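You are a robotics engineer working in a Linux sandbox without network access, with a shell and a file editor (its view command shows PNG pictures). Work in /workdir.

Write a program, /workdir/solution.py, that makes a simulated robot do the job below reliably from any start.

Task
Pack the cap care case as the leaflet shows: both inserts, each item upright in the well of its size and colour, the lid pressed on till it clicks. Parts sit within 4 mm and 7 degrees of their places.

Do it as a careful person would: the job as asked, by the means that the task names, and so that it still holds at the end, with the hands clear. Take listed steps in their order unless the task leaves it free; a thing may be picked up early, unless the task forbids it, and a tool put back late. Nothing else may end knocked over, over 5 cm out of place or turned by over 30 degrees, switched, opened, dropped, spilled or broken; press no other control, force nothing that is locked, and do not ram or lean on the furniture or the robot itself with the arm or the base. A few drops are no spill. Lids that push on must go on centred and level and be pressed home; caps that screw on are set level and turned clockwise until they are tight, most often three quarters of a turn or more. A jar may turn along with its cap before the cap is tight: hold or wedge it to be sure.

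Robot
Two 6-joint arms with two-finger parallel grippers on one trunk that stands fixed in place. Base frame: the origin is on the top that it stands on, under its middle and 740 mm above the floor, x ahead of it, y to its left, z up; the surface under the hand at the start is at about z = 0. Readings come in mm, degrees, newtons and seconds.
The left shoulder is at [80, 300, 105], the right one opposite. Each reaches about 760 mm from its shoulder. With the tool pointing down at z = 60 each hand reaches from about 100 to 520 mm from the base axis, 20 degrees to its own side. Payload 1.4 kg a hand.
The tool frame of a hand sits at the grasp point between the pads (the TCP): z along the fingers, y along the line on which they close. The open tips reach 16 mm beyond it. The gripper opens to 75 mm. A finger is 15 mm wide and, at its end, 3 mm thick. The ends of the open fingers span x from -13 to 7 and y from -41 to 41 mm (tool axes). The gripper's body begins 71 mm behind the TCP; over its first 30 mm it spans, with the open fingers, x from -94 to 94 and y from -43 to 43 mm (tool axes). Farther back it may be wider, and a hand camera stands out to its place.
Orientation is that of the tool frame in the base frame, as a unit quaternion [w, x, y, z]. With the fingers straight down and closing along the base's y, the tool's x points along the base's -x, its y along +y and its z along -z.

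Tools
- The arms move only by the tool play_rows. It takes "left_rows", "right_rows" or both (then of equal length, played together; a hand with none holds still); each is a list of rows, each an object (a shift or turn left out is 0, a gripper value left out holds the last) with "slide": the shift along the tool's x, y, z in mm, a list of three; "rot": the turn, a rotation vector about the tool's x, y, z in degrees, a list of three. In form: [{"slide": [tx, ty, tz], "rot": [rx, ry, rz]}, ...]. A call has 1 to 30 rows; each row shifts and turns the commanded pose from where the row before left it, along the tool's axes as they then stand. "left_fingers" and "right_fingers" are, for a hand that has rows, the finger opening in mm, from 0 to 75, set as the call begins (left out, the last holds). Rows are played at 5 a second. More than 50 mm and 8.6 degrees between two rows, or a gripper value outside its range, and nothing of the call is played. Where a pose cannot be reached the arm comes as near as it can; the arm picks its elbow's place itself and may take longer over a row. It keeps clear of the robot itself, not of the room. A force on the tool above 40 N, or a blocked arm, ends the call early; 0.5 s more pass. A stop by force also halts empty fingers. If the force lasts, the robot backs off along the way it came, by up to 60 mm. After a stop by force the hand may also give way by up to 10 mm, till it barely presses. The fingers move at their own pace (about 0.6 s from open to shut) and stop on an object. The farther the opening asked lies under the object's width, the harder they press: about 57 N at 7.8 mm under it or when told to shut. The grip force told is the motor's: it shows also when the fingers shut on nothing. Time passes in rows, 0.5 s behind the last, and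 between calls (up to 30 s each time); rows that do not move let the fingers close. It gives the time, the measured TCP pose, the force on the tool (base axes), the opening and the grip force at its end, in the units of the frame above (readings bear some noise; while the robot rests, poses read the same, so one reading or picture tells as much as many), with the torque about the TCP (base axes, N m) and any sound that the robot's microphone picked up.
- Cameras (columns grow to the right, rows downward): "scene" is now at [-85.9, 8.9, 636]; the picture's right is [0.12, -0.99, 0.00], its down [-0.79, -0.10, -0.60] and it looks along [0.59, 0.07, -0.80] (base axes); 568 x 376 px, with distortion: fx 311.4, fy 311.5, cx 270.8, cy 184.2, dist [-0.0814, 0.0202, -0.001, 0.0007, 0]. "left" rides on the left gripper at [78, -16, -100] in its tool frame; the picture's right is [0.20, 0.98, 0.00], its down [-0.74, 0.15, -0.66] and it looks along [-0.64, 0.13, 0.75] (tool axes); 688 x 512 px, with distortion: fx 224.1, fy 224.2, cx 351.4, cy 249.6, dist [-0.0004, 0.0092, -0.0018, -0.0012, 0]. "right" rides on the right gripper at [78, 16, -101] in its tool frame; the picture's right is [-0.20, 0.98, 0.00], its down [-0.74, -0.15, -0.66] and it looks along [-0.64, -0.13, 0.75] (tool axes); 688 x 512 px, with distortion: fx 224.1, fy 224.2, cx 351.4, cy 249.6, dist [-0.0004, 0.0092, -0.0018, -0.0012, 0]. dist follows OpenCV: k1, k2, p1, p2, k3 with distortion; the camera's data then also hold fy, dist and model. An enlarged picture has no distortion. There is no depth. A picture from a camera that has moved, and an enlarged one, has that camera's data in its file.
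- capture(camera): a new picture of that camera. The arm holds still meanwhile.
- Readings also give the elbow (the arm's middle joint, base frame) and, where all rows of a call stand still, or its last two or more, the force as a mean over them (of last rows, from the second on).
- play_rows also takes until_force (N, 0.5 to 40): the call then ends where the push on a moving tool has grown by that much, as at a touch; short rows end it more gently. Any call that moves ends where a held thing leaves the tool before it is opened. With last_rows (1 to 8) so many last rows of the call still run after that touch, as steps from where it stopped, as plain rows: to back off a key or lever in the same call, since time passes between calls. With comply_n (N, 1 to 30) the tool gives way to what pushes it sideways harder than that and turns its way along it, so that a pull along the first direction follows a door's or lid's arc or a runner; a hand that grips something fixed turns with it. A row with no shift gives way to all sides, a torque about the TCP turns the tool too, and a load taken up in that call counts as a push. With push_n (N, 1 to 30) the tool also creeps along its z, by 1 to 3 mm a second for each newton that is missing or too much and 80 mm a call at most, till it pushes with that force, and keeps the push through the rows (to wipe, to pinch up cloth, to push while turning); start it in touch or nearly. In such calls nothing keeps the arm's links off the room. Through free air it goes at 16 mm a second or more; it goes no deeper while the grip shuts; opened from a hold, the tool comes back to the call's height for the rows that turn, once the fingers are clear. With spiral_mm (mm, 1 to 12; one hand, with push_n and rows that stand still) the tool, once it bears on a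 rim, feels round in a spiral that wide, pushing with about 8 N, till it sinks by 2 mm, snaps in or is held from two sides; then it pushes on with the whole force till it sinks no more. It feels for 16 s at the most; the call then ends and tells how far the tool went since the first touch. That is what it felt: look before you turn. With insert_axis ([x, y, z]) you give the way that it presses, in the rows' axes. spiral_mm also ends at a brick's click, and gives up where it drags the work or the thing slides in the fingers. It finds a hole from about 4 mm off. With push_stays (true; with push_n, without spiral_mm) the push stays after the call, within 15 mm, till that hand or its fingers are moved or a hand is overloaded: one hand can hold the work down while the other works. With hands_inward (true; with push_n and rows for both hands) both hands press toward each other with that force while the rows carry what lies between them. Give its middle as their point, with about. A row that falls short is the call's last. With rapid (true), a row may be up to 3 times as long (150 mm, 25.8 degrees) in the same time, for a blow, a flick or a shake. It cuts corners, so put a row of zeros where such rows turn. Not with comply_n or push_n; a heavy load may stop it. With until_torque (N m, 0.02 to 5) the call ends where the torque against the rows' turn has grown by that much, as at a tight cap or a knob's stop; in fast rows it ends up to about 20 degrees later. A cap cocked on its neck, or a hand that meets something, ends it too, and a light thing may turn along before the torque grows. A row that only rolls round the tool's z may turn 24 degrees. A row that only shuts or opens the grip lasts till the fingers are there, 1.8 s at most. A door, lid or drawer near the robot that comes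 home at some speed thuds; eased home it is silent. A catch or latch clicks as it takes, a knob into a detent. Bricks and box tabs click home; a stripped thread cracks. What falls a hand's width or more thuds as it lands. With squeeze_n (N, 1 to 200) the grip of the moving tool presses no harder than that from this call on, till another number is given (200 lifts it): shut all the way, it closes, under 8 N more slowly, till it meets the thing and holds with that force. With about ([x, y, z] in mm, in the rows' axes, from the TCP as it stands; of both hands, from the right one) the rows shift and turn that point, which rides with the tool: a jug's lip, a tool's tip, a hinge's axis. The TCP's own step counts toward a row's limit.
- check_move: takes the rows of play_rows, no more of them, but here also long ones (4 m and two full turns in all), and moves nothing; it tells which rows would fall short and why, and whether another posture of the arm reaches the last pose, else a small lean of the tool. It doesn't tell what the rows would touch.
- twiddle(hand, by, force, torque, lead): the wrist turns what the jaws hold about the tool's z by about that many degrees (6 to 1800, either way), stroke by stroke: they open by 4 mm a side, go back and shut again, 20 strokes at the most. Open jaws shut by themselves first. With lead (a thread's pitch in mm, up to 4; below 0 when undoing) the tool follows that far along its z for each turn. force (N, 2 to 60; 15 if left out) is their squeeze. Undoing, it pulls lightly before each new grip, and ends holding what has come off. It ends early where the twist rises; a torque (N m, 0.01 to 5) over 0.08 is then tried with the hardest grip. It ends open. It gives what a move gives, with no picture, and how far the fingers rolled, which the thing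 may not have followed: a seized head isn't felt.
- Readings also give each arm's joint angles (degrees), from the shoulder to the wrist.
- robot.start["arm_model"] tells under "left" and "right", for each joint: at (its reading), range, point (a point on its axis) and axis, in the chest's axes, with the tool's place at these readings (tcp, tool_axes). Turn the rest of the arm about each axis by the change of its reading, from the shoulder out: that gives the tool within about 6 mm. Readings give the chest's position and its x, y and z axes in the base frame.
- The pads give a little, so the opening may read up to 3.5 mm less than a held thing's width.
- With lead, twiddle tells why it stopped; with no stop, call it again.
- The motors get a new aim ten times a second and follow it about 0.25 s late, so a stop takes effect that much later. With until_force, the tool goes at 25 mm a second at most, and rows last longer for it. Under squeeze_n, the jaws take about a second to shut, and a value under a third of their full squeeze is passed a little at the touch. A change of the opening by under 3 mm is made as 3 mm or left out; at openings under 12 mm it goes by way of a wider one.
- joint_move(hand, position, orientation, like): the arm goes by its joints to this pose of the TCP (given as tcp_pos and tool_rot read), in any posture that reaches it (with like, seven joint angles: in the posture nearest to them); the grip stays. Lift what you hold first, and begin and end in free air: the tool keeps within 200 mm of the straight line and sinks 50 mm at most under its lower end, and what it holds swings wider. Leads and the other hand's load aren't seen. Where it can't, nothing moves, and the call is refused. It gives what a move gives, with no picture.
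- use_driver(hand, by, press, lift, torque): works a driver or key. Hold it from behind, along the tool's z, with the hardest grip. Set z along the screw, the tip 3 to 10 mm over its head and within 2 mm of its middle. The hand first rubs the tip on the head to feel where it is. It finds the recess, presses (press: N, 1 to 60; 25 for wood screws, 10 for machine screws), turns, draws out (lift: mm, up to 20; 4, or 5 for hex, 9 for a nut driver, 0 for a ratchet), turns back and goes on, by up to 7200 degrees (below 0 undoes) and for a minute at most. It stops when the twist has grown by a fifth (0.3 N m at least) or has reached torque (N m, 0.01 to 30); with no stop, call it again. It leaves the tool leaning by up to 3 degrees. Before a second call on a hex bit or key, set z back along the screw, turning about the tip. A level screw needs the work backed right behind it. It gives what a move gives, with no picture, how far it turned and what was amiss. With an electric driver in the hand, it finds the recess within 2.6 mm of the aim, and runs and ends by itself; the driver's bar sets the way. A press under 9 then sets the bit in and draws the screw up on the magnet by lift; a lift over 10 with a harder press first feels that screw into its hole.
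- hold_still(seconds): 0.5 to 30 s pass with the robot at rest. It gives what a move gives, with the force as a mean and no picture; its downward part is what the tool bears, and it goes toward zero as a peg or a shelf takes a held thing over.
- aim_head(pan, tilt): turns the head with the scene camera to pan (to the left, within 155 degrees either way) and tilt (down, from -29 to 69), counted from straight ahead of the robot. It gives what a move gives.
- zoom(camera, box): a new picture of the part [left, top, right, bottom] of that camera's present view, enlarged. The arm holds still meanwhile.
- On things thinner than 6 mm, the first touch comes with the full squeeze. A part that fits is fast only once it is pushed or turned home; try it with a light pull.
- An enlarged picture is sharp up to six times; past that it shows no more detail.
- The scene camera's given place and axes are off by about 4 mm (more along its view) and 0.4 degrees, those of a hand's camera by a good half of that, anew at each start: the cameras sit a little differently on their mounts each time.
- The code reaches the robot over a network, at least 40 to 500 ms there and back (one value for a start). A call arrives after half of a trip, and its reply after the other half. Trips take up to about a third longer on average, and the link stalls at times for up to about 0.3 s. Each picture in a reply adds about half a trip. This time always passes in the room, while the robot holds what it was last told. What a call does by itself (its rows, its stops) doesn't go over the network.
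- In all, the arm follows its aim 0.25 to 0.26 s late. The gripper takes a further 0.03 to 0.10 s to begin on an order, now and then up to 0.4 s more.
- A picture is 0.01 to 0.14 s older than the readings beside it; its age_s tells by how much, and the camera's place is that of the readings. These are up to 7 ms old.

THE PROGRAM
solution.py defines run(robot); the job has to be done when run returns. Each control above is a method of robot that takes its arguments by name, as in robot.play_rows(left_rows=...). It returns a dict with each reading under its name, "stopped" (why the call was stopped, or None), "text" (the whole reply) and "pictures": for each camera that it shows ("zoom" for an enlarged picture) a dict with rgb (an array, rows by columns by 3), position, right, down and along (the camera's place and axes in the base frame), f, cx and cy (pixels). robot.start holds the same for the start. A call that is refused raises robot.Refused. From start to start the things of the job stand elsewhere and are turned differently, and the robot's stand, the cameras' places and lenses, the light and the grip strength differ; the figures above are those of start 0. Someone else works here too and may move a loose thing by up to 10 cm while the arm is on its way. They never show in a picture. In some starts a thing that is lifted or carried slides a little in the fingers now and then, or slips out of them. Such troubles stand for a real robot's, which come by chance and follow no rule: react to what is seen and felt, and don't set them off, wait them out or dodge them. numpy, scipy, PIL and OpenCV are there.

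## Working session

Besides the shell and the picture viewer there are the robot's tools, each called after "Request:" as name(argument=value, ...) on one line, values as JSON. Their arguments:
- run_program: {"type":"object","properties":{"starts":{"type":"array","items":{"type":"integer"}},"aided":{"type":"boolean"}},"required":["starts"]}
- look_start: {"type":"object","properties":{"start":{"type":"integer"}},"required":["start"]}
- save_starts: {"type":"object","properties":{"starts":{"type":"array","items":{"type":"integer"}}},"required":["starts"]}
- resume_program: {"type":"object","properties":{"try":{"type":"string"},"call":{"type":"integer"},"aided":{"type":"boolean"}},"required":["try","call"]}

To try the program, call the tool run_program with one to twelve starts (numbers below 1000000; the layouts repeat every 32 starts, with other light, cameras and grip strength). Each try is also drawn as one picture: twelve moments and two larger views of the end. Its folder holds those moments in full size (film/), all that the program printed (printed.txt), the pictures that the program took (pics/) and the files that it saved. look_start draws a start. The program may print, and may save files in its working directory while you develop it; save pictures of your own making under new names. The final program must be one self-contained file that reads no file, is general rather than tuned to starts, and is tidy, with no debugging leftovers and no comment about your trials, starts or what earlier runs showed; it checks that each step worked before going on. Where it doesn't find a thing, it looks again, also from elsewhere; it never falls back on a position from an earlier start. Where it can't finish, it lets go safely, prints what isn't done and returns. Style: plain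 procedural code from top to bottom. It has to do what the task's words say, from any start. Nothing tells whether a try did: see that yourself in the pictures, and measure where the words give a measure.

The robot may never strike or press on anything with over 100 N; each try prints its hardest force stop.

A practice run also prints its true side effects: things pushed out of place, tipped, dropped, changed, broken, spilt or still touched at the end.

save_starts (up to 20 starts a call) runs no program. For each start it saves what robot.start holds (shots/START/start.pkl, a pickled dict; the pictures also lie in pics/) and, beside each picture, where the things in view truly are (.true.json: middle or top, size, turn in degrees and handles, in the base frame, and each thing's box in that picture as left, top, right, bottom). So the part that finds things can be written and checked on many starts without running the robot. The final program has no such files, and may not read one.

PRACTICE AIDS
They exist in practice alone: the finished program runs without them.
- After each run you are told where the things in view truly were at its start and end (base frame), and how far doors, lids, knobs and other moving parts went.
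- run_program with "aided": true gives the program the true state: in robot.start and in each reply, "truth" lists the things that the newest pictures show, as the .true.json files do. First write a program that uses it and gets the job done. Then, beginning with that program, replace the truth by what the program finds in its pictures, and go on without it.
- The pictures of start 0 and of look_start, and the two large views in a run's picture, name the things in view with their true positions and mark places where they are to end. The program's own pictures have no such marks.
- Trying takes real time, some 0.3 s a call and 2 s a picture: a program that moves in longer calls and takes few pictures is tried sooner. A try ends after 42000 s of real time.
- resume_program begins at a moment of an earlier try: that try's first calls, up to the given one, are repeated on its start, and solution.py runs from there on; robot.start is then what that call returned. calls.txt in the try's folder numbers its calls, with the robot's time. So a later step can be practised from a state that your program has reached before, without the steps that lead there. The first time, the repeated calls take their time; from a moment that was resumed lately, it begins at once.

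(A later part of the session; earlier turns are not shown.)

```bash
cd /workdir && cat ns.sh && H=14 W=170 ./ns.sh 054 2>&1 | head -150
```

```text
#!/bin/bash
# ns.sh run [starts]: only what went wrong, and relays
r=$1;shift
for d in $( [ $# = 0 ] && ls -d runs/${r}_start* || for s in "$@"; do echo runs/${r}_start$s; done); do echo "== $d"; grep -E 'FAILED|MOVED|STOP|TEXT|NO PLAN|NOT PACKED|FORGET|SEARCH|NOTE|PLAN.* cost [0-9.]+ None|PLAN.* cost ([4-9]|[0-9][0-9])\.|PLAN.*held' $d/notes.txt | grep -v -E "heard: snap|CHECK FAILED (left|right) care case (0.00|-)" | sed -E 's/\.0([],) ])/\1/g; s/ +/ /g; s/None//g; s/\[0\. 0\. 0\. 0\. 0\. 0\.\] cam 0\.0//' | cut -c1-${W:-140} | head -${H:-30}; done
== runs/054_start139
[126] PLAN green insert right tilt 50 lean 0 w 12 cost 4.6  [ 70. -600. 0.] 5s ([574, -654, 21], 77, 0) [ 572.5 -655.7 0.1]
[372] PLAN felt brush right tilt -0 lean 0 w 46 cost 6 green insert [ 51.5 -61.1 0. ] 0s ([187, -271, 22], -77, 0) [ 186.1 -271.2 -0.1]
[574] PLAN case lid left tilt 44 lean 0 w 24 cost 4.7 care case [ 0. -0. 19.] 1s ([555, 264, 47], -120, 0) [555.1 262.4 -0.2]
== runs/054_start146
[65] PLAN grey insert right tilt 31 lean 0 w 12 cost 0.6  [130. 40. 0.] 1s ([602, -175, 21], 87, 0) [ 601.3 -175.8 0.1]
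[126] CHECK FAILED right green insert 0.26/0.8 0.27/0.8 
[126] FORGET green insert ([573, -344, 21], -90, 0)
[126] TAKE FAILED 27.5 ([573, -344, 21], -90, 0) 
[129] SEARCH green insert 0s ([573, -344, 21], -90, 0) (array([ 571.8, -344. , 21. ]), 0)
[407] PLAN lint refill left tilt 38 lean 0 w 34 cost 6.2 green insert [51.5 61.1 0. ] 3s  [ 133.3 -248.3 0. ]
[537] PLAN case lid left tilt 8 lean -30 w 24 cost 7.9  [290. 640. -0.] 2s  [550.3 634.9 -0.1]
[549] TAKE FAILED 24.3  [ 0.5 -5.9 -0.3 -15.4 -0. 2.7]
[549] PLAN case lid left held tilt 8 lean -14 w 25 cost 0.1  [130. 620. 0.] 1s  [530.7 617.1 28.7]
== runs/054_start149
[123] PLAN green insert right tilt 50 lean -23 w 12 cost 6.2  [ 70. -660. -0.] 1s ([536, -751, 21], -88, 0) [ 534.4 -750.7 0.1]
[135] CHECK FAILED right green insert 0.21/0.8 0.31/0.9 0.48/0.9 
[135] TAKE FAILED 11.4 ([515, -732, 49], -87, 18) [-9.5 -9.1 -1.6 0.4 -1.7 -0.9]
[135] PLAN green insert right held tilt 52 lean -24 w 12 cost 0.1  [ 70. -660. -0.] 2s ([515, -732, 49], -87, 18) [ 509.9 -723.3 19.3]
[139] PUT FAILED ([64, -638, 79], -164, 20) [ 55.1 -637.7 60.6]
[139] PLAN green insert right held tilt 53 lean -3 w 12 cost 5.4 care case [74.5 0. 6. ] 1s ([64, -638, 79], -164, 20) [ 55.1 -637.7 60.6]
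[508] PLAN case lid left tilt -0 lean -8 w 24 cost 1.2  [270. 40. 0.] 2s  [437.2 199.9 -0.2]
[520] TAKE FAILED 23.8  [ 0.3 -1.8 0.5 -6.6 0.1 0.3]
[520] PLAN case lid left held tilt -0 lean -1 w 25 cost 0.5  [270. 60. 0.] 1s  [430. 202.1 19.2]
== runs/054_start150
[262] PLAN stain soap right tilt 44 lean 0 w 22 cost 5.7 green insert [51.5 -0. 0. ] 0s  [ 278.1 -681.9 -0. ]
[491] PLAN case lid left tilt 24 lean 8 w 24 cost 4 care case [ 0. -0. 19.] 1s  [542.8 282.3 -0.2]
== runs/054_start151
[159] PUT FAILED ([201, 13, 44], -171, 2) [201. 12.8 22.9]
[159] NO PLAN green insert ([201, 13, 44], -171, 2) [201. 12.8 22.9]
[159] NOTE let_go ['green insert']
[159] NO PLAN green insert ([201, 13, 44], -171, 2) [201. 12.8 22.9]
[159] NO PLAN green insert ([201, 13, 44], -171, 2) [201. 12.8 22.9]
[159] NO PLAN green insert ([201, 13, 44], -171, 2) [201. 12.8 22.9]
[160] STOP stopped in row 5 (right hand): the force on the tool changed by as much as was asked; the commanded pose now l
[162] FORGET green insert ([198, 12, 34], -171, 5)
[162] NOT PACKED green insert ([198, 12, 34], -171, 5)
[165] SEARCH green insert 13s ([198, 12, 34], -171, 5) (array([196.7, 11.7, 35.4]), 5)
[165] NO PLAN grey insert ([510, -275, 21], -90, 0) [ 508.6 -275.7 0.1]
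[165] FORGET grey insert ([510, -275, 21], -90, 0)
[167] SEARCH grey insert 0s ([510, -275, 21], -90, 0) (array([ 509. , -275.6, 21. ]), 0)
[167] NO PLAN grey insert ([510, -275, 21], -90, 0) [ 509. -275.6 0. ]
== runs/054_start152
[98] PLAN green insert right tilt 44 lean -8 w 12 cost 5.9 care case [74.5 0. 6. ] 0s ([488, -733, 21], -91, 0) [ 486.5 -732.7 0.1]
[109] TAKE FAILED 11.5 ([480, -721, 34], -91, 5) [-0.1 -2.9 1.3 -4.8 -1.1 4.8]
[109] PLAN green insert right held tilt 45 lean -1 w 12 cost 2.3 care case [74.5 0. 6. ] 0s ([480, -721, 34], -91, 5) [ 476.4 -723.4 14.4]
[468] PLAN case lid left tilt -12 lean -8 w 24 cost 2.2  [250. 60. -0.] 8s  [535.3 169.4 -0.3]
[480] TAKE FAILED 23.8  [-1. -2.2 2.1 -6.7 0.6 -1.2]
[480] PLAN case lid left held tilt -13 lean -1 w 25 cost 0.5  [310. 140. 0.] 1s  [528.6 174.5 15.8]
== runs/054_start153
[84] CHECK FAILED right grey insert 0.51/0.8 0.52/0.8 
[86] CHECK FAILED right grey insert 0.51/0.9 0.53/0.8 
[86] FORGET grey insert ([615, -571, 21], -92, 0)
[86] TAKE FAILED 27.9 ([615, -571, 21], -92, 0) 
[89] SEARCH grey insert 17s ([615, -571, 21], -92, 0) (array([ 614.7, -572.7, 21. ]), 0)
[89] PLAN grey insert right tilt 44 lean 0 w 12 cost 5.5 care case [-74.5 -0. 6. ] 1s ([615, -571, 21], -92, 0) [ 614.7 -572.7 0. ]
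[131] PLAN green insert right tilt 44 lean -16 w 12 cost 3.6  [ 50. -660. 0.] 1s ([510, -750, 21], -90, 0) [ 509.7 -750.8 0.1]
[143] TAKE FAILED 11.5 ([495, -735, 44], -90, 14) [ 2.2 -4.8 0.9 -10.3 -3. 10.3]
[143] PLAN green insert right held tilt 47 lean -1 w 12 cost 3 care case [74.5 0. 6. ] 0s ([495, -735, 44], -90, 14) [ 494. -739.8 25.3]
[385] PLAN lint refill right tilt -22 lean 0 w 34 cost 6.8 green insert [51.5 61.1 -0. ] 2s  [ 134.7 -363.6 -0. ]
[504] PLAN case lid left tilt 24 lean 0 w 24 cost 1.3  [230. 120. 0.] 2s ([534, 202, 47], -49, 0) [534.2 201.8 -0.4]
== runs/054_start154
== runs/054_start155
[61] TAKE FAILED 11.5 ([531, -228, 44], -83, 7) [-0.6 2.5 0.4 6.1 -1.3 -2.8]
[61] PLAN grey insert right held tilt 25 lean 1 w 12 cost 0.4 care case [74.5 0. 6. ] 1s ([531, -228, 44], -83, 7) [ 529.4 -226.7 23.2]
[244] STOP stopped in row 6 (left hand): the held thing left the tool; the commanded pose is now the measured one
[244] TRAVEL FAILED left [ 19.5 0.1 111.7 62.8 91. -1.9] [-16.9 -2.9 113.1 64.5 92.3 2.2]
[244] FORGET rinse bottle ([272, 382, 15], -157, 90)
[244] PUT FAILED ([272, 382, 15], -157, 90) 
[247] SEARCH rinse bottle 8s ([272, 382, 15], -157, 90) (array([272.2, 380.5, 15. ]), 90)
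[247] PLAN rinse bottle left tilt -55 lean 0 w 30 cost 9.8  [310. 580. -0.] 10s ([272, 382, 15], -157, 90) [257.2 416.2 15. ]
[563] TAKE FAILED 23.8  [ 1. -1.9 1.4 -5.4 0. 3.2]
[563] PLAN case lid left held tilt 31 lean -2 w 25 cost 0.5 care case [-0. 0. 19.] 3s  [529.8 487.4 9.4]
[564] TEXT left hand out of reach, approached as far as the arm can: row 30 (row 30: joint 4 at its end (1 is at the shoulder); short by 4 mm and 2 degrees)
== runs/054_start156
[132] PUT FAILED ([336, 61, 66], -90, 1) [335.3 59.6 45.5]
[132] PLAN green insert right held tilt 14 lean 0 w 12 cost 2.9 care case [74.5 0. 6. ] 0s ([336, 61, 66], -90, 1) [335.3 59.6 45.5]
[256] PUT FAILED ([337, 261, 64], 32, 4) [336.9 261.4 25.1]
[256] PLAN rinse bottle left held tilt 10 lean -2 w 29 cost 0.1 grey insert [-42.1 -0. -0. ] 0s ([337, 261, 64], 32, 4) [336.9 261.4 25.1]
[287] PLAN stain soap right tilt -38 lean 0 w 46 cost 4.3  [ -10. -140. 0.] 9s ([252, -406, 22], 103, 0) [ 250.8 -405.8 -0. ]
[313] CHECK FAILED scene stain soap - - 
[349] CHECK FAILED scene case lid 0.04/1 0.09/1 
[349] FORGET case lid 
[349] TAKE FAILED 37.6 ([150, 56, 22], -31, 0) [ -7.6 -0. -41.8 0.1 -0.6 0.1]
[352] SEARCH case lid 5s  (array([456.9, 532.9, 47. ]), 0)
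== runs/054_start158
[47] PLAN green insert right tilt 31 lean 0 w 12 cost 0.6  [150. -40. 0.] 2s ([617, -346, 21], -92, 0) [ 614.4 -345.3 0.1]
[81] CHECK FAILED left green insert 0.25/0.8 0.24/0.8 
[83] CHECK FAILED left green insert 0.26/0.8 0.27/0.8 
[83] FORGET green insert ([142, -94, 21], -1, 0)
[83] TAKE FAILED 27.5 ([142, -94, 21], -1, 0) 
[86] SEARCH green insert 0s ([142, -94, 21], -1, 0) (array([140.6, -94.2, 21. ]), 0)
[116] PLAN grey insert right tilt 24 lean 0 w 12 cost 0.4  [150. -20. 0.] 2s ([563, -171, 21], -98, 0) [ 560.8 -171.4 0.1]
[322] PLAN stain soap right tilt -0 lean 0 w 22 cost 0.6  [130. -60. 0.] 2s ([461, -295, 22], -2, 0) [ 459.1 -294.6 -0. ]
[338] CHECK FAILED scene stain soap 0.00/0.2 0.00/0.2 
[378] PLAN felt brush right tilt 24 lean 0 w 22 cost 2.1  [110. 100. 0.] 1s ([469, -383, 22], -92, 0) [ 466.7 -383. 0. ]
[394] PUT FAILED ([115, 100, 31], -1, 5) [112.9 100.1 9.2]
[394] PLAN felt brush right held tilt 23 lean 0 w 22 cost 0  [130. 0. 0.] 1s ([115, 100, 31], -1, 5) [112.9 100.1 9.2]
[454] PLAN suede eraser left tilt 38 lean 0 w 18 cost 5.3 green insert [ 0.3 -61.1 0. ] 0s ([264, -256, 22], 178, 0) [ 262.3 -255.5 0. ]
[484] PLAN lint refill right tilt -12 lean 0 w 34 cost 1.5  [ 110. -100. -0.] 7s ([303, -390, 30], 100, 0) [ 301.2 -389.4 0. ]
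== runs/054_start170
[51] PLAN green insert right tilt 50 lean 0 w 32 cost 10.6 care case [74.5 -0. 6. ] 2s ([546, -335, 21], -83, 0) [ 545.8 -334.6 0.1]
[145] PUT FAILED ([361, 221, 49], 103, 2) [357.7 219.2 30.2]
[145] NO PLAN green insert ([361, 221, 49], 103, 2) [357.7 219.2 30.2]
[145] NOTE let_go ['green insert']
[145] NO PLAN green insert ([361, 221, 49], 103, 2) [357.7 219.2 30.2]
[145] NO PLAN green insert ([361, 221, 49], 103, 2) [357.7 219.2 30.2]
[145] NO PLAN green insert ([361, 221, 49], 103, 2) [357.7 219.2 30.2]
[146] STOP stopped in row 5 (right hand): the force on the tool changed by as much as was asked; the commanded pose now l
[148] FORGET green insert ([361, 224, 27], 103, 0)
[148] NOT PACKED green insert ([361, 224, 27], 103, 0)
[151] NOTE home_already green insert True [(np.float64(0.88), 0.94)]
[151] SEARCH green insert 0s ([361, 224, 27], 103, 0) (array([360.9, 223.1, 27. ]), 0)
[151] PLAN grey insert right tilt 24 lean 0 w 12 cost 1.1  [ 430. -120. 0.] 1s ([565, -138, 21], -89, 0) [ 564.6 -138.9 0. ]
[249] TAKE FAILED 32.7 ([188, 334, 22], 92, 0) [ -4.4 1. -19.6 -0.1 -0. 0. ]
```

```bash
cd /workdir && sed -E 's/\.0([],) ])/\1/g; s/ +/ /g; s/None//g' runs/054_start151/notes.txt | awk -F'[][]' '$2>=100 && $2<=260' | cut -c1-190 | head -90; ls runs/054_start151
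```

```text
[101] check scene green insert 0.90/0.7 [ 1.7 -0.1 -0.5 0.1 0.2 0.1] cam 0.0
[101] check scene care case 0.49/0.5 0.70/0.3 [ 3.2 -3.8 0. -0. 0. -0.1] cam 0.0
[102] glide to 31 [ 3.4 -2. 27.8 0.5 0.1 -0.2] -> [-0.3 -0.5 32. 0.1 -0.2 0.2] [-0.4, -1.6, -1.4]
[103] check right green insert 0.87/0.8 [ 0. 0. -0. 0. -0. -0.] cam 0.0
[103] check right care case 0.90/0.2 [-4.2 3.2 -0. 0. 0. 0.6] cam 0.5
[105] check scene green insert 0.93/0.7 [ 1.5 -0.6 -0.1 -0. 0. 0.2] cam 0.0
[105] check scene care case 0.54/0.5 0.54/0.5 [-3.3 0. -0. -0. -0. -0.6] cam 0.0
[106] glide to 31 [-8.8 3.9 32.1 -0.1 -0.5 0.2] -> [-0.5 -0.1 29.8 -0.2 -0.7 0.1] [-1, -1.6, -1.3]
[107] check right green insert 0.87/0.8 [ 0. 0. 0. -0. -0. -0.] cam 0.0
[107] check right care case 0.96/0.2 [ 0. 0. -0. -0. -0. -0.] cam 0.9
[109] check scene green insert 0.92/0.7 [ 0.3 -0.2 -0.1 0. 0. -0. ] cam 0.0
[109] check scene care case 0.51/0.5 0.76/0.3 [ 5.9 -0.4 0. 0. 0. -0.1] cam 0.0
[110] glide to 31 [ 5.9 0.8 29.7 -0.2 -0.6 0.2] -> [ 0.6 -2.3 34.1 -0.5 0.1 -0.4] [0.2, 1.2, -0.5]
[111] glide to 20 [ 0.6 -2.3 34.1 -0.5 0.1 -0.4] -> [ 0.6 -0.3 20.2 -0.2 0.2 0. ] [1.3, 1.8, -0.6]
[112] glide to 15 [ 0.6 -0.3 20.2 -0.2 0.2 0. ] -> [-1.2 0.4 13.6 0.4 -0.2 -0.1] [0.7, 0, 0.3]
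[113] glide to -1 [-1.2 0.4 13.6 0.4 -0.2 -0.1] -> [-3.1 -1.2 10.8 -0.4 1.3 0.1] [0.1, 0.2, 7.6]
[114] glide to -1 [-3.1 -1.2 10.8 -0.4 1.3 0.1] -> [-3.2 -1.5 9.1 -0.6 1.5 0.1] [-3.4, -2.5, 12.6]
[115] glide to 33 [-3.2 -1.5 9.1 -0.6 1.5 0.1] -> [ 2.6 0.2 13.1 0.1 -2.3 0.2] [-0.9, 1.2, -0.7]
[116] check right green insert 0.87/0.8 [-0.1 0.7 0.1 0.9 0.1 -0.1] cam 0.0
[116] check right care case 0.94/0.3 [-0.1 0. -0. 0. 0. 0. ] cam 2.0
[118] check scene green insert 0.92/0.7 [ 3.9 -0.4 -0.3 -0. 0.1 0.2] cam 0.0
[118] check scene care case 0.73/0.5 [ 0.1 -0.1 0.1 -0. 0. 0. ] cam 0.0
[119] glide to 31 [ 4.3 0.5 13.6 1.1 -1.9 0.2] -> [ 0.8 1.9 29.2 0.8 -0.7 -0. ] [0.8, 0.6, -0.3]
[120] check right green insert 0.87/0.8 [ 0. -0. 0. -0. -0. 0.] cam 0.0
[120] check right care case 0.95/0.2 [-0.1 0. 0. 0. 0. 0. ] cam 2.4
[122] check scene green insert 0.91/0.7 [ 3.3 0.1 -0.4 -0. -0. 0.4] cam 0.0
[122] check scene care case 0.52/0.5 0.74/0.4 [ 3.2 -0.2 0.1 0. -0. 0.1] cam 0.0
[123] glide to 31 [ 4.8 2.4 29. 0.8 -0.5 -0. ] -> [ 1. 0.3 29.5 0.2 0. -0.2] [-0.3, 0.5, -0.6]
[124] check right green insert 0.87/0.8 [ 0. -0. 0. -0. -0. 0.] cam 0.0
[124] check right care case 0.90/0.2 [-0.3 0. 0. 0. 0.1 0.1] cam 2.6
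[126] check scene green insert 0.88/0.7 [ 2.7 -0.2 -0. -0.2 -0.3 0.4] cam 0.0
[126] check scene care case 0.59/0.4 0.60/0.4 [ 0.2 -0. 0. 0. 0. -0. ] cam 0.0
[127] glide to 31 [ 1.4 0.4 29.1 0.3 0.4 -0.1] -> [-0.1 -1.2 32. -0.1 0.1 -0.3] [0.4, -0.4, -1]
[128] check right green insert 0.86/0.8 [ 0. -0. 0. -0. -0. 0.] cam 0.0
[128] check right care case 0.90/0.2 [-0.1 0. 0. 0. 0. 0. ] cam 2.7
[130] check scene green insert 0.89/0.7 [ 2. 0.1 -0.5 0.1 0.3 0.1] cam 0.0
[130] check scene care case 0.62/0.4 0.59/0.4 [ 0. 0. -0. 0. 0. -0.] cam 0.0
[131] glide to 31 [-0.7 -0.2 31.2 0.4 0.8 -0.4] -> [-1.8 -0.3 30.9 -0.2 -0.4 -0.1] [1.1, 1.9, -0.5]
[132] check right green insert 0.86/0.8 [ 0. -0. -0. -0. -0. -0.] cam 0.0
[132] check right care case 0.92/0.2 [-0. -0. 0. 0. -0. 0.] cam 1.6
[134] check scene green insert 0.89/0.7 [ 3.3 -0.1 0.1 -0.2 -0.3 0.5] cam 0.0
[134] check scene care case 0.61/0.4 0.67/0.3 [ 0. -0. -0. 0. 0. -0.] cam 0.0
[135] glide to 20 [-0.6 -0.2 31.2 -0.3 -0.6 0.2] -> [-1.9 -0.2 21. -0.3 -0.4 -0.1] [0.2, -0.9, -0.6]
[136] glide to 15 [-1.9 -0.2 21. -0.3 -0.4 -0.1] -> [ 0.8 -0.5 15.2 -0.2 -0.3 -0.1] [0.1, 0.2, -1.1]
[137] glide to -1 [ 0.8 -0.5 15.2 -0.2 -0.3 -0.1] -> [-3.8 -2. 10.5 -0.3 1.4 -0.3] [-1.8, -2, 5.3]
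[138] glide to -1 [-3.8 -2. 10.5 -0.3 1.4 -0.3] -> [-4.1 -1.9 8.9 -0.5 1.5 -0.2] [-3.1, -3.8, 12.7]
[139] glide to 33 [-4.1 -1.9 8.9 -0.5 1.5 -0.2] -> [ 3. -0.4 15.7 0.1 -2.1 0.5] [0.7, 0, 2]
[140] check right green insert 0.88/0.8 [-0.2 0.5 0.1 0.8 0.2 -0.2] cam 0.0
[140] check right care case 0.93/0.3 [-0. 0. -0. 0. 0. 0.] cam 3.0
[142] check scene green insert 0.91/0.7 [ 4.8 -0.1 -0.4 -0. 0.1 0.4] cam 0.0
[142] check scene care case 0.76/0.4 [-0. -0.1 0.1 -0. -0. 0. ] cam 0.0
[143] glide to 31 [ 4.7 0.4 16.2 1. -1.4 0.6] -> [ 2.7 3.4 25.3 1.1 -1. -0. ] [0.9, 0.9, 0.6]
[144] check right green insert 0.88/0.8 [ 0. -0. 0. -0. -0. 0.] cam 0.0
[144] check right care case 0.93/0.2 [-0. 0. -0. -0. -0. 0.] cam 2.2
[146] check scene green insert 0.92/0.7 [ 3.6 -1. -1. 0. 0. 0.5] cam 0.0
[146] check scene care case 0.74/0.4 [ 0. -0.1 -0.1 0. -0. 0. ] cam 0.0
[147] glide to 31 [ 4.4 3.4 25.2 1.1 -0.8 0.2] -> [ 1. -0.4 29.2 0.3 -0.2 0.1] [-0.7, -0.2, -1.2]
[148] check right green insert 0.88/0.8 [ 0. 0. 0. -0. -0. 0.] cam 0.0
[148] check right care case 0.87/0.2 [-0.1 0. 0. 0. 0. 0. ] cam 2.5
[150] check scene green insert 0.89/0.7 [ 1.8 0.3 -0.3 0.1 0.2 0.2] cam 0.0
[150] check scene care case 0.56/0.4 0.55/0.4 [-0. -0. -0. -0. -0. 0.] cam 0.0
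[151] glide to 31 [-0.4 0.9 28.8 0.7 0.4 -0.2] -> [-0.5 -1.4 31. 0. -0.1 -0.1] [0.2, -2.1, -0.5]
[152] check right green insert 0.86/0.8 [ 0. 0. 0. 0. -0. -0.] cam 0.0
[152] check right care case 0.91/0.2 [-0. -0. 0. 0. -0. 0.] cam 1.6
[154] check scene green insert 0.89/0.7 [ 2.9 0.4 -0.1 -0.2 -0.2 0.5] cam 0.0
[154] check scene care case 0.63/0.4 0.63/0.4 [ 0. -0. -0. -0. -0. 0.] cam 0.0
[155] glide to 20 [-0.2 -0.3 31.2 -0.3 -0.3 0.1] -> [-1. -1.1 22.5 -0.6 -0.3 -0.1] [-0.4, -0.2, -0.3]
[156] glide to 15 [-1. -1.1 22.5 -0.6 -0.3 -0.1] -> [-1.5 -0.6 15. -0.3 -0. -0.2] [0.3, -0.8, -0.7]
[157] glide to -1 [-1.5 -0.6 15. -0.3 -0. -0.2] -> [-2.8 -1.9 11.1 -0.3 0.9 -0.1] [-0.2, -2.3, 7.5]
[158] glide to -1 [-2.8 -1.9 11.1 -0.3 0.9 -0.1] -> [-3.2 -2.1 9. -0.9 1.5 -0. ] [-2.5, -5.5, 12.5]
[159] glide to 33 [-3.2 -2.1 9. -0.9 1.5 -0. ] -> [ 0.8 -0.6 16.1 0.9 -1.4 0.2] [0.7, -0.1, 2.3]
[159] PUT FAILED ([201, 13, 44], -171, 2) [201. 12.8 22.9]
[159] NO PLAN green insert ([201, 13, 44], -171, 2) [201. 12.8 22.9]
[159] NOTE let_go ['green insert']
[159] NO PLAN green insert ([201, 13, 44], -171, 2) [201. 12.8 22.9]
[159] NO PLAN green insert ([201, 13, 44], -171, 2) [201. 12.8 22.9]
[159] NO PLAN green insert ([201, 13, 44], -171, 2) [201. 12.8 22.9]
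[160] STOP stopped in row 5 (right hand): the force on the tool changed by as much as was asked; the commanded pose now l
[160] glide err [ -6.7 0.4 -16.4 0.5 -0.1 0. ]
[162] glide err [ 2.6 1.1 0.6 -0.2 0.4 0.3]
[162] FORGET green insert ([198, 12, 34], -171, 5)
[162] NOT PACKED green insert ([198, 12, 34], -171, 5)
[162] snap
[165] SEARCH green insert 13s ([198, 12, 34], -171, 5) (array([196.7, 11.7, 35.4]), 5)
[165] NO PLAN grey insert ([510, -275, 21], -90, 0) [ 508.6 -275.7 0.1]
[165] FORGET grey insert ([510, -275, 21], -90, 0)
[167] SEARCH grey insert 0s ([510, -275, 21], -90, 0) (array([ 509. , -275.6, 21. ]), 0)
[167] NO PLAN grey insert ([510, -275, 21], -90, 0) [ 509. -275.6 0. ]
[167] NOTE let_go []
[167] NOT PACKED grey insert ([510, -275, 21], -90, 0)
calls.txt
film
film.png
job.pkl
log.pkl
notes.txt
pics
printed.txt
snap162.pkl
snap167.pkl
snap229.pkl
snap268.pkl
snap294.pkl
snap320.pkl
snap347.pkl
snap374.pkl
snap401.pkl
snap427.pkl
snap452.pkl
snap481.pkl
snap505.pkl
snap53.pkl
snap530.pkl
snap556.pkl
snap585.pkl
snap609.pkl
snap634.pkl
snap664.pkl
snap698.pkl
solution.py
weak105_care.pkl
weak126_care.pkl
weak150_care.pkl
weak182_care.pkl
weak254_care.pkl
weak258_care.pkl
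weak69_care.pkl
weak73_care.pkl
weak77_care.pkl
```

```bash
cd /workdir && cat src/80_handle.py src/90_run.py
```

```text
# ---------------------------------------------------------------- picking up and putting down

SQUEEZE, UNSURE = 25.0, 3.0
SLIP = np.diag([3, 3, 3, 4, 4, 4]) ** 2
GIVE = np.diag([3, 3, 3, 0.5, 0.5, 0.5]) ** 2


def work_fingers(job, hand, opening, **options):
    return play(job, hand, [job.aims[hand]], fingers=opening, **options)


def close_look(job, camera, name):
    shape = SHAPES[name]
    return look(job, camera, carry(where(job, name), [shape['middle']])[0], shape['extent'] + 15)


def grade(fit):
    return fit['support'] if fit and fit['share'] > 0.12 else 0.0


def check(job, view, name, *chances, culprit=None):
    """Refine what is believed of a thing, which may have been displaced by one of the chances; false if it isn't seen.

    The case gets the benefit of the doubt, as the edges of its dark rim fade in shadow.
    """
    best, loose, expected = measure(job, view, name, rounds=4), chances[0], sighting(job, view, name)[0]
    merit, benefit = grade(best), 0.12 * (name == 'care case')
    for rank, chance in enumerate(chances, 1):
        fit = measure(job, view, name, chance, 10) if merit + benefit < 0.82 else None
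        toll = 0.04 * rank + benefit + 0.006 * norm(fit['seen'][:3, 3] - expected[:3, 3]) if fit else 1.0
        if grade(fit) - toll > merit:
            best, loose, merit = fit, chance, grade(fit) - toll
    if grade(best) + benefit / 2 < 0.55:
        return False
    learn(job, view, name, best, loose, culprit or name)
    return True


def forget(job, name):
    """A thing is not where it was believed to be."""
    job.last_seen[name] = where(job, name)
    del job.frames[name], job.parents[name]


def differs(first, second, shift, turn):
    step = step_of(inverse(first) @ second)
    return norm(step[:3]) > shift or norm(step[3:]) > turn


def grip_on(job, leg):
    return inverse(where(job, leg.name)) @ true_tool(job, leg.hand)


def in_fingers(job, leg, doubt):
    """The covariance, in a held thing's axes, of shifts along and turns about the tool's axes."""
    change = adjoint(grip_on(job, leg))
    return change @ np.diag(np.square(doubt)) @ change.T


def slip_of(job, leg):
    """How a thing may slide between the pads; one that hangs by its handle may also swing."""
    lean = abs(grip_on(job, leg)[2, 1])
    doubt = [2.5, 0.3, 2.5, 0.4, 2.5, 0.3] if leg.name in ITEMS else [2.5, 1, 2.5, 2 + 12 * lean, 4, 2]
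    return in_fingers(job, leg, doubt)


def without_edges(job, view, name):
    """A view with a thing's edges blanked out, lest they be taken for those of a thing in front of it."""
    fit, free = measure(job, view, name), view['free'].copy()
    if grade(fit) > 0.55:
        marks = features(view, SHAPES[name], fit['seen'], blockers_of(job, view, name, fit['seen']))
        along = 2.2 * view['f'] / fit['seen'][2, 3] * marks['normals'][:, ::-1] * [1, -1]
        cv2.polylines(free, np.int32(marks['places'][:, None] + along[:, None] * [[-1], [1]] + 0.5), False, 0, 4)
    return {**view, 'free': free}


def check_held(job, view, leg):
    """Check a thing in the fingers; if an item has slid, then most likely straight down."""
    slip = likely = slip_of(job, leg)
    if leg.name in ITEMS:
        likely = in_fingers(job, leg, [0.5, 0.2, 0.5, 0.3, 0.8, 0.3]) + doubt_of(where(job, leg.name), 0, 0, 4, 0)
        view = without_edges(job, view, leg.parent) if leg.parent in job.frames else view
    return check(job, view, leg.name, likely, 7 * slip)


def holds(job, leg):
    """Whether the fingers still have the thing between them."""
    if 4 < job.openings[leg.hand] < leg.width + 8:
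        return True
    forget(job, leg.name)
    return False


def centre_on(job, hand, name):
    """The fingers hold a thing in their middle, and a light one square to their pads."""
    slots = np.r_[np.arange(STATES)[SLOTS[hand]][22:], np.arange(STATES)[SLOTS[name]]]
    trials = job.errors[slots] + 0.01 * np.eye(13, 12, -1)
    held = job.mounts[hand] @ nudge(trials[:, :6]) @ job.frames[name] @ nudge(trials[:, 6:])
    along_pads = np.argsort(np.abs(held[0, 1, :3]))[:2] if SHAPES[name]['b'] else [2]
    offsets = np.c_[carry(held, [inverse(held[0])[2, 3] * UP])[:, 0, 1], np.degrees(held[:, 1, along_pads])]
    offsets = offsets[:, :3 if name in ITEMS else 1]
    slope = np.zeros((offsets.shape[1], STATES))
    slope[:, slots] = (offsets[1:] - offsets[0]).T / 0.01
    insist(job, slope, -offsets[0], np.full(len(slope), 0.45))


def doubt_at(job, hand, joints, name):
    """How many mm a hand may be off from a thing when it comes to these joint angles."""
    there = SimpleNamespace(**{**vars(job), 'joints': {hand: joints}})
    slope = sighting(there, {'camera': hand}, name)[1][:3]
    return np.trace(slope @ job.cov @ slope.T) ** 0.5


def in_the_open(job, view, name):
    """Whether a view shows a thing's place well clear of the robot."""
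    middle, eye = carry(where(job, name), [SHAPES[name]['middle']]), camera_of(job, view)[0][:3, 3]
    return in_sight(job, view, name) and not hidden(middle, eye, view['arms'], -15)[0]


def patrol(job, view, names):
    """Forget any of the named things that a view, and then a closer one, fails to show where it should be."""
    for name in names:
        fit = measure(job, view, name) if name in job.frames and in_the_open(job, view, name) else None
        if fit and fit['share'] > 0.5 and fit['quality'] < 0.4 and job.alarms.count(name) < 2:
            closer = close_look(job, 'scene', name)
            if in_the_open(job, closer, name) and not check(job, closer, name, doubt_of(where(job, name), 2, 2)):
                job.alarms.append(name)
                forget(job, name)


def undisturbed(job, name):
    """Whether the loose things between a thing and the case still stand where they stood."""
    busy = {name, *job.parents.values()}
    loose = [other for other in NEEDED if other in job.frames and not job.parents[other] and other not in busy]
    patrol(job, look(job, 'scene', 0.7 * where(job, name)[:3, 3] + 0.3 * where(job, 'care case')[:3, 3], 300), loose)
    return not job.last_seen


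def case_shifted(job):
    """Whether the head sees that the case has been shifted with all that is in it; it is then believed to be there."""
    old = where(job, 'care case')
    view = look(job, 'scene', old[:3, 3], 290)
    there, anywhere = measure(job, view, 'care case'), measure(job, view, 'care case', doubt_of(old, 45, 3), 30)
    if grade(anywhere) < max(0.5, grade(there) + 0.25):
        return False
    frame = camera_of(job, view)[0] @ anywhere['seen']
    frame = standing(*frame[:2, 3], yaw_of(frame))
    believe(job, 'care case', frame, doubt_of(frame, 5, 2))
    return True


def take(job, leg):
    """Pick a thing up; false if that didn't go as planned."""
    hand, name = leg.hand, leg.name
    frame, opening = where(job, name), leg.width + leg.gape

    def tool_for(share):
        return backed_off(name, where(job, name) @ leg.grip, share)

    def still_there():
        if not check(job, close_look(job, hand, name), name, doubt_of(frame, 5, 5)):
            forget(job, name)
        return name in job.frames and not differs(frame, where(job, name), 7, 8)

    if not (travel(job, hand, reaching(job, hand, tool_for(1)), 22, fingers=opening) and undisturbed(job, name)):
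        return False
    if doubt_at(job, hand, reaching(job, hand, tool_for(1)), name) > UNSURE:
        check(job, close_look(job, hand, name), name, doubt_of(frame, 2, 2))
    if not (travel(job, hand, reaching(job, hand, tool_for(1)), fingers=opening) and still_there()):
        return False
    for _ in range(2):
        if differs(tool_for(1), true_tool(job, hand), leg.gape / 5, 3):
            glide(job, hand, tool_for(1), 5)
    if not (glide(job, hand, tool_for(0.45), 6) and still_there()):
        return False
    tool = lifted(tool_for(0), -6 * abs(leg.grip[2, 1]) - 1.5 * (lean_of(frame) > 60))
    for tolerance in (3.5, 4.5, 6):
        if differs(tool, true_tool(job, hand), tolerance, 3):
            glide(job, hand, tool, 6)
    arrived, squeeze = not differs(tool, true_tool(job, hand), 8, 5), 200 if name in LARGE else SQUEEZE
    if not (arrived and work_fingers(job, hand, 0, squeeze_n=squeeze) and holds(job, leg)):
        work_fingers(job, hand, opening)
        glide(job, hand, backed_off(name, true_tool(job, hand)), 8)
        return False
    tool = true_tool(job, hand)
    loosen(job, name, in_fingers(job, leg, [1.2, 2.5, 0.8, 2, 1, 2.5]))
    hand_over(job, name, hand)
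    centre_on(job, hand, name)
    glide(job, hand, [lifted(tool, leg.lift - 10), aloft(job, hand, name, tool, grip_on(job, leg), leg.lift)], 6)
    return (holds(job, leg) and check_held(job, close_look(job, hand, name), leg)
            and not differs(leg.grip, grip_on(job, leg), 5, 6))


def put(job, leg):
    """Carry the held thing to the end of its leg and let it go there; false if that didn't go as planned."""
    hand, name, shape = leg.hand, leg.name, SHAPES[leg.name]
    rim = {'care case': CASE_TOP - leg.target[2, 3], None: 3}.get(leg.parent, INSERT_TOP)

    def target():
        return where(job, leg.parent) @ leg.target

    def tool_for(height):
        return lifted(target(), height) @ grip_on(job, leg)

    def miss():
        return step_of(pose(-target()[:3, 3]) @ where(job, name) @ pose(rot=target()[:3, :3].T))

    def aim(both):
        """See the thing and what it is to go into from the hand, and from the head too if need be."""
        unseen = {name, leg.parent} - {None}
        for camera in (hand, 'scene'):
            if camera == hand or unseen or both:
                between = (target()[:3, 3] + where(job, name)[:3, 3]) / 2 + 25 * UP
                view = look(job, camera, between, shape['extent'] + 35)
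                if not holds(job, leg):
                    return False
                if name not in unseen and name != 'case lid':
                    check(job, view, name, GIVE, culprit=hand)
                if name in unseen and check_held(job, view, leg):
                    unseen.discard(name)
                if leg.parent and check(job, view, leg.parent, doubt_of(where(job, leg.parent), 3, 1.5)):
                    unseen.discard(leg.parent)
        if leg.parent in unseen and not case_shifted(job) and leg.parent not in job.parents.values():
            forget(job, leg.parent)
        return not unseen and not differs(grip, grip_on(job, leg), 5, 6)

    def sink(height):
        """Lower the thing to this height over its place; false if something bears it or turns it aside."""
        for _ in range(2):
            glide(job, hand, tool_for(height), 2.5)
            if miss()[2] < height + 2.7:
                return norm(miss()[:2]) < 4
        return False

    grip, wary = grip_on(job, leg), name in BAYS or not leg.parent
    for berth in (22, 0):
        above = reaching(job, hand, aloft(job, hand, name, tool_for(0), grip_on(job, leg), leg.rise))
        if not berth or name == 'case lid' or doubt_at(job, hand, above, leg.parent or 'care case') > UNSURE:
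            arrived = travel(job, hand, above, berth)
            if not (holds(job, leg) and arrived and aim(wary)):
                return False
    glide(job, hand, tool_for(rim + 5), 4)
    for attempt in range(4):
        for count, tolerance in enumerate(np.linspace(0.8, 1.3, 5) if leg.parent else [4]):
            if not aim(name in BAYS or count == 0 and (wary or attempt > 0)):
                glide(job, hand, lifted(true_tool(job, hand), 15), 5)
                return False
            if norm(miss()[:2]) + np.radians(abs(miss()[5])) * shape['b'] / 2 < tolerance and miss()[2] > rim:
                break
            glide(job, hand, [tool_for(rim + 10), tool_for(rim + 5)], 3)
        if norm(miss()[:2]) > (4 if leg.parent else 10):
            return False
        if not leg.parent or sink(rim - 6) and sink(rim - 11):
            for _ in range(2):
                if miss()[2] > 1.5:
                    glide(job, hand, tool_for(-1.5), 3, until_force=15)
            if miss()[2] < (4 + attempt if leg.parent == 'care case' else 8):
                break
        glide(job, hand, [tool_for(rim + 15), tool_for(rim + 7)], 3)
        loosen(job, name, slip_of(job, leg) / 2)
    else:
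        return False
    believe(job, name, target(), doubt_of(target(), *((0.7, 1) if leg.parent else (3, 2))), leg.parent)
    work_fingers(job, hand, leg.width + (RELEASE if leg.parent else GAPE))
    glide(job, hand, backed_off(name, true_tool(job, hand)), 8)
    if not check(job, close_look(job, hand, name), name, SLIP):
        forget(job, name)
        return False
    return True


def press_lid(job):
    """Press on the middle of the lid's handle with shut fingers, harder step by step; true if it clicked."""
    hand = min(HANDS, key=lambda hand: abs(norm(where(job, 'case lid')[:2, 3] - arm_base(hand)[:2]) - 300))

    def tool_for(height):
        top = carry(where(job, 'case lid'), [SHAPES['case lid']['height'] * UP])[0]
        toward = top - arm_base(hand)
        turn = grip_turn(np.degrees(np.arctan2(toward[1], toward[0])), 11)
        return pose(top + height * UP - turn @ [7, 0, 16], turn)

    if not (travel(job, hand, reaching(job, hand, tool_for(25))) and work_fingers(job, hand, 0, squeeze_n=200)):
        return False
    if not check(job, close_look(job, hand, 'case lid'), 'case lid', doubt_of(where(job, 'case lid'), 2, 1)):
        return False
    glide(job, hand, [tool_for(12), tool_for(-2)], 3)
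    since_click = 0
    for _ in range(25):
        pressed = play(job, hand, [lifted(job.aims[hand], -depth) for depth in (2.5, 5, 5, 5)])
        since_click += job.clicked
        if not pressed or since_click > 2 or job.clicked and job.reply[hand + '_ft_force'][2] > 32:
            break
    for _ in range(12):
        if true_tool(job, hand)[2, 3] < tool_for(12)[2, 3]:
            play(job, hand, [lifted(job.aims[hand], height) for height in (7, 14, 20)])
    return job.clicked


# ---------------------------------------------------------------- the job

STEPS = [['balm jar', 'paste jar', 'wax jar'], ['proofer bottle', 'rinse bottle', 'wash bottle'],
         ['stain soap', 'felt brush', 'sweatband tape', 'suede eraser', 'lint refill'], PENS]


def in_place(job, name):
    parent, local = place_of(name)
    if job.parents.get(name) != parent:
        return False
    seen, period = inverse(where(job, parent) @ local) @ where(job, name), SHAPES[name]['period']
    return norm(seen[:3, 3]) < 3 and lean_of(seen) < 5 and (not period or abs(wrap(yaw_of(seen), period)) < 5)


def home_already(job, name, last):
    """Whether the head sees a thing, last known near its place, in that place; if so, it is believed to be there."""
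    parent, local = place_of(name)
    if last is None or name == parent or parent not in job.frames:
        return False
    frame = where(job, parent) @ local
    if norm(frame[:2, 3] - last[:2, 3]) > 40:
        return False
    believe(job, name, frame, doubt_of(frame, 0.7, 1), parent)
    fit = measure(job, close_look(job, 'scene', name), name)
    if fit and fit['share'] > 0.2 and fit['quality'] > SURE:
        return True
    del job.frames[name], job.parents[name]
    return False


def lookouts(job, name, last):
    """Views in which to seek a thing: near its last place, all round, with each arm aside, and from the hands."""
    if last is not None:
        yield [look(job, 'scene', carry(last, [SHAPES[name]['middle']])[0] * [1, 1, 0], 150 + SHAPES[name]['extent'])]
    yield sweep(job, (66, 22, -22, -66))
    for hand, side in HANDS.items():
        if travel(job, hand, ASIDE):
            yield sweep(job, (-85 * side, -55 * side, -20 * side))
    for hand, joints in itertools.product(HANDS, OVERLOOKS):
        if travel(job, hand, joints):
            yield [look_all(job, hand)]


def search(job, name):
    """Find a thing that is not where it was believed to be, whether it stands or has fallen.

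    A sighting counts for more if it is upright or near the last place; short of a certain one, all lookouts are tried.
    """
    last, job.park, found = job.last_seen.pop(name, None), PARK, []
    park(job, *HANDS)
    if home_already(job, name, last):
        return True
    for views in lookouts(job, name, last):
        sights = find(job, views, name)
        if name in ITEMS and len(views) == 1 or best_of(sights)[0] < CERTAIN:
            options = [option for view in views for option in rummage(job, view, name)]
            sights += [try_pose(job, view, name, frame, rest) for _, frame, view, rest in options]
        quality, frame, rest = second_look(job, views[0]['camera'], name, sights)
        near = last is not None and norm(frame[:2, 3] - last[:2, 3]) < 130
        if quality > SURE:
            found.append((quality + 0.12 * (lean_of(frame) < 45) + 0.06 * near, frame, rest))
        if best_of(found)[0] > CERTAIN:
            break
    adopt(job, name, best_of(found), SURE)
    if name == 'care case' and name in job.frames and last is not None and where(job, name)[:3, 0] @ last[:3, 0] < 0:
        turn_round(job, name)
    return name in job.frames


def let_go(job):
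    """Set down what a hand still holds: in a free place if it can be, else straight below."""
    for name in [name for name in job.frames if job.parents[name] in HANDS]:
        for _ in range(3):
            leg = job.parents.get(name) in HANDS and plan(job, name, onward=False)
            if leg and not put(job, leg):
                job.mishaps.append((leg.hand, leg.end))
        hand = job.parents.get(name)
        if hand in HANDS:
            height = carry(where(job, name), body_balls(name)[:, :3])[:, 2].min()
            glide(job, hand, lifted(true_tool(job, hand), -height), 4, until_force=10)
            work_fingers(job, hand, job.openings[hand] + GAPE)
            hand_over(job, name, None)
            glide(job, hand, backed_off(name, true_tool(job, hand)), 8)
            forget(job, name)


def pack(job, name):
    """Bring one thing to its place, whatever happens on the way; the hands end empty."""
    job.mishaps, doubted = [], False
    for _ in range(14):
        for lost, last in list(job.last_seen.items()):
            if search(job, lost) and lost == name and not differs(last, where(job, name), 15, 15):
                loosen(job, name, doubt_of(last, 8, 8, 4, 25 * (name in ITEMS)))  # the hand missed it: it may lean
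            else:
                job.mishaps = []
        if not all(needed in job.frames or search(job, needed) for needed in ('care case', place_of(name)[0], name)):
            break
        if in_place(job, name):
            job.packed.append(name)
            return True
        held = job.parents[name] in HANDS
        if not held:
            job.park = ASIDE if where(job, name)[0, 3] < arm_base('left')[0] - 20 else PARK
        leg = plan(job, name)
        if leg is None:
            if held or doubted:
                break
            forget(job, name)
            doubted = True
        elif not held and not take(job, leg):
            job.mishaps += [(leg.hand, leg.start)] * (job.parents.get(name) != leg.hand)
        elif not put(job, leg):
            job.mishaps.append((leg.hand, leg.end))
    let_go(job)
    return False


def pack_step(job, names):
    """Pack the things of one step of the leaflet; one that fails gets another turn after the others."""
    for name in names * 2:
        if name not in job.packed:
            pack(job, name)
    return all(name in job.packed for name in names)


def inspect(job):
    """Look over the wells once more. An item that doesn't show there, but somewhere else, is packed anew."""
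    park(job, *HANDS)
    patrol(job, close_look(job, 'scene', 'care case'), ITEMS)
    strays = [name for name in list(job.last_seen) if search(job, name) and not in_place(job, name)]
    job.packed = [name for name in job.packed if name not in strays]
    return pack_step(job, strays)


def close_case(job):
    """Set the lid on and press it till it clicks; without a click it is sought afresh."""
    job.clicked = False
    for _ in range(3):
        if pack(job, 'case lid') and press_lid(job):
            return True
        if 'case lid' in job.frames:
            forget(job, 'case lid')
    return False


def run(robot):
    job, closed = new_job(robot), False
    try:
        if survey(job) or survey(job):
            inserts = sorted(BAYS, key=lambda name: -(where(job, 'care case') @ place_of(name)[1])[1, 3])
            closed = all(pack_step(job, names) for names in [inserts, *STEPS]) and inspect(job) and close_case(job)
    except robot.Refused as refusal:
        print('The robot refused a call:', refusal)
        let_go(job)
    park(job, *HANDS)
    if closed:
        print('The case is packed and its lid has clicked home.')
    else:
        unpacked = [name for name in [*BAYS, *ITEMS] if name not in job.packed]
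        print('Not done:', ', '.join(unpacked + ['closing the lid']))
```

```bash
cd /workdir && sed -E 's/\.0([],) ])/\1/g; s/ +/ /g; s/None//g' runs/054_start151/notes.txt | awk -F'[][]' '$2>=167 && $2<=268' | grep -v 'check ' | cut -c1-190 | head -60; cat runs/054_start151/printed.txt | head -20
```

```text
[167] SEARCH grey insert 0s ([510, -275, 21], -90, 0) (array([ 509. , -275.6, 21. ]), 0)
[167] NO PLAN grey insert ([510, -275, 21], -90, 0) [ 509. -275.6 0. ]
[167] NOTE let_go []
[167] NOT PACKED grey insert ([510, -275, 21], -90, 0)
[167] snap
[167] PLAN green insert left tilt -0 lean 0 w 32 cost 2.5 care case [74.5 0. 6. ] 0s ([198, 12, 34], -171, 5) [198.7 11.9 14.5]
[171] doubt 10.4
[175] glide err [-0.5 -3. 0.1 0. -0.2 0.2]
[177] glide err [-1.1 -0.8 -0.3 -0.1 -0.1 0.3]
[179] glide err [-1.4 -1.9 6. 0.9 -0.3 0.2]
[180] take 31.5 ([196, 15, 71], -172, 5) [ 0.3 0.4 1.4 -0.1 0.1 0.2]
[180] doubt 5.0
[182] CHECK FAILED left care case 0.00/0.1 0.00/0.1 [0. 0. 0. 0. 0. 0.] cam 0.0
[189] glide to 31 [ 1. 1.9 41.4 0.6 -0.5 -0.3] -> [-0.8 0.9 34.1 -0. 0.3 0.2] [0.5, -0.2, -0.1]
[193] glide to 31 [-0.6 1.5 34.5 0.4 0.4 0.1] -> [-0.2 -0.6 28.3 -0.3 0.3 0.3] [2.1, -1, -0.5]
[197] glide to 31 [ 0.3 -1.3 28.2 -0.1 0.4 0.1] -> [ 0.6 -0.5 31.8 -0.1 0.2 0.1] [0.3, -0.2, -1.2]
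[201] glide to 31 [ 0.8 -0.3 31.8 -0.1 0.1 0.2] -> [ 0.3 -0.2 28.2 -0.1 -0.1 0.2] [1.8, -1.2, -0.7]
[205] glide to 20 [ 0. 0.8 29. 0.1 0.1 0.2] -> [-0.4 -0.5 24.2 -0.4 -0.2 0.1] [1, -1.8, -0.5]
[206] glide to 20 [-0.4 -0.5 24.2 -0.4 -0.2 0.1] -> [-0.3 -0.5 23.7 -0.4 -0.1 0.1] [1.3, -1.9, 1.3]
[207] glide to 33 [-0.3 -0.5 23.7 -0.4 -0.1 0.1] -> [ 0.2 0.6 28. 0.6 0.1 -0.2] [0.9, 0, -0.2]
[211] glide to 31 [ 0.4 1.3 28.7 0.7 0. -0.1] -> [ 0.1 0.4 28.4 0.1 -0.1 -0. ] [1.3, -1.1, -0.4]
[215] glide to 31 [ 0.1 0.8 28.5 0.3 -0.2 -0.2] -> [ 0.8 -1.2 33.4 -0.2 -0.2 0.1] [1.5, -1.5, -0.4]
[219] glide to 31 [ 1.3 -1.2 32.7 -0.1 -0.4 0. ] -> [ 1.1 -0.1 31.5 -0.3 0.1 0.1] [4.1, -4.6, 0.4]
[223] glide to 20 [-1.1 -0.3 31.5 -0.1 0.3 -0.2] -> [-1. -0.7 21.5 -0.2 0.4 0.1] [-2.8, 1.4, -0.1]
[224] glide to 15 [-1. -0.7 21.5 -0.2 0.4 0.1] -> [-1.2 -1. 14.5 -0.1 0.2 0.1] [1, -0.5, -1.1]
[225] glide to -1 [-1.2 -1. 14.5 -0.1 0.2 0.1] -> [-0.1 -0.4 2.1 -0.5 -0.1 0.3] [1.1, -1, 2]
[226] glide to -1 [-0.1 -0.4 2.1 -0.5 -0.1 0.3] -> [-0.4 -0.3 0.9 -0. -0.5 0. ] [-0.2, -1.1, 2.1]
[228] glide err [ 0.9 -0. 7. -0.5 0.5 0.5]
[229] put ([342, 34, 27], 8, 0) [340.1 34.2 5.3]
[229] PACKED green insert ([342, 34, 27], 8, 0)
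[229] snap
[229] PLAN grey insert right tilt 8 lean 0 w 12 cost 0.1 care case [-74.5 0. 6. ] 1s ([510, -275, 21], -90, 0) [ 509. -275.6 0. ]
[233] doubt 14.1
[237] glide err [ 2. -0.3 3.8 0. 0.7 -0. ]
[239] glide err [-1.5 0.4 -2.1 0.3 -0.3 0. ]
[241] glide err [ 0.3 -0.2 4. 0. 0.2 -0.1]
[242] take 11.4 ([510, -275, 40], -90, 0) [-0.5 -0.1 -1.9 0. 0.1 0.1]
[242] doubt 1.8
[247] glide to 31 [-1.2 -1.8 45.3 -0.3 0.6 -0.2] -> [ 0.3 2.2 33.3 0. 0. -0.2] [-0.7, 0.3, -0.8]
[251] glide to 31 [-0.4 1.4 32.8 0.2 -0.1 -0. ] -> [-0.5 2.2 30. 0.2 0.1 -0.2] [-0.2, 0.2, -1.2]
[255] glide to 31 [-0.5 1.5 30.5 0.3 -0. 0. ] -> [-0. 0.2 29.9 -0.4 0.3 0.2] [0.2, 0.4, 0]
[258] CHECK FAILED scene care case 0.48/0.3 0.65/0.2 [0. 0. 0. 0. 0. 0.] cam 0.0
[259] glide to 31 [-1.2 -0.4 30.1 -0.4 0.3 0.3] -> [-0.1 0.9 29.9 -0.2 0.1 -0. ] [-0.2, 1.6, -0.6]
[263] glide to 20 [-0.5 0.3 30.3 -0.2 0.3 -0. ] -> [ 0.7 0. 20.8 -0.2 0.1 -0.3] [-0.1, 0.8, -0.7]
[264] glide to 15 [ 0.7 0. 20.8 -0.2 0.1 -0.3] -> [ 1.6 -0. 15. -0.1 -0.2 0.1] [1, 0.7, -0.4]
[265] glide to -1 [ 1.6 -0. 15. -0.1 -0.2 0.1] -> [ 1.1 0.7 1.2 0.3 -0.2 -0.3] [1.2, 1, 1.1]
[267] glide err [-0.1 -0.1 2.4 0. 0. -0.1]
[268] put ([194, 12, 27], 8, 0) [193.3 12.7 5.4]
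[268] PACKED grey insert ([194, 12, 27], 8, 0)
[268] snap
[268] PLAN balm jar left tilt -0 lean 0 w 38 cost 0.1 grey insert [42.1 61.1 0. ] 1s ([171, 232, 22], 127, 0) [170.9 231.6 0. ]
missing []
The case is packed and its lid has clicked home.
715
```

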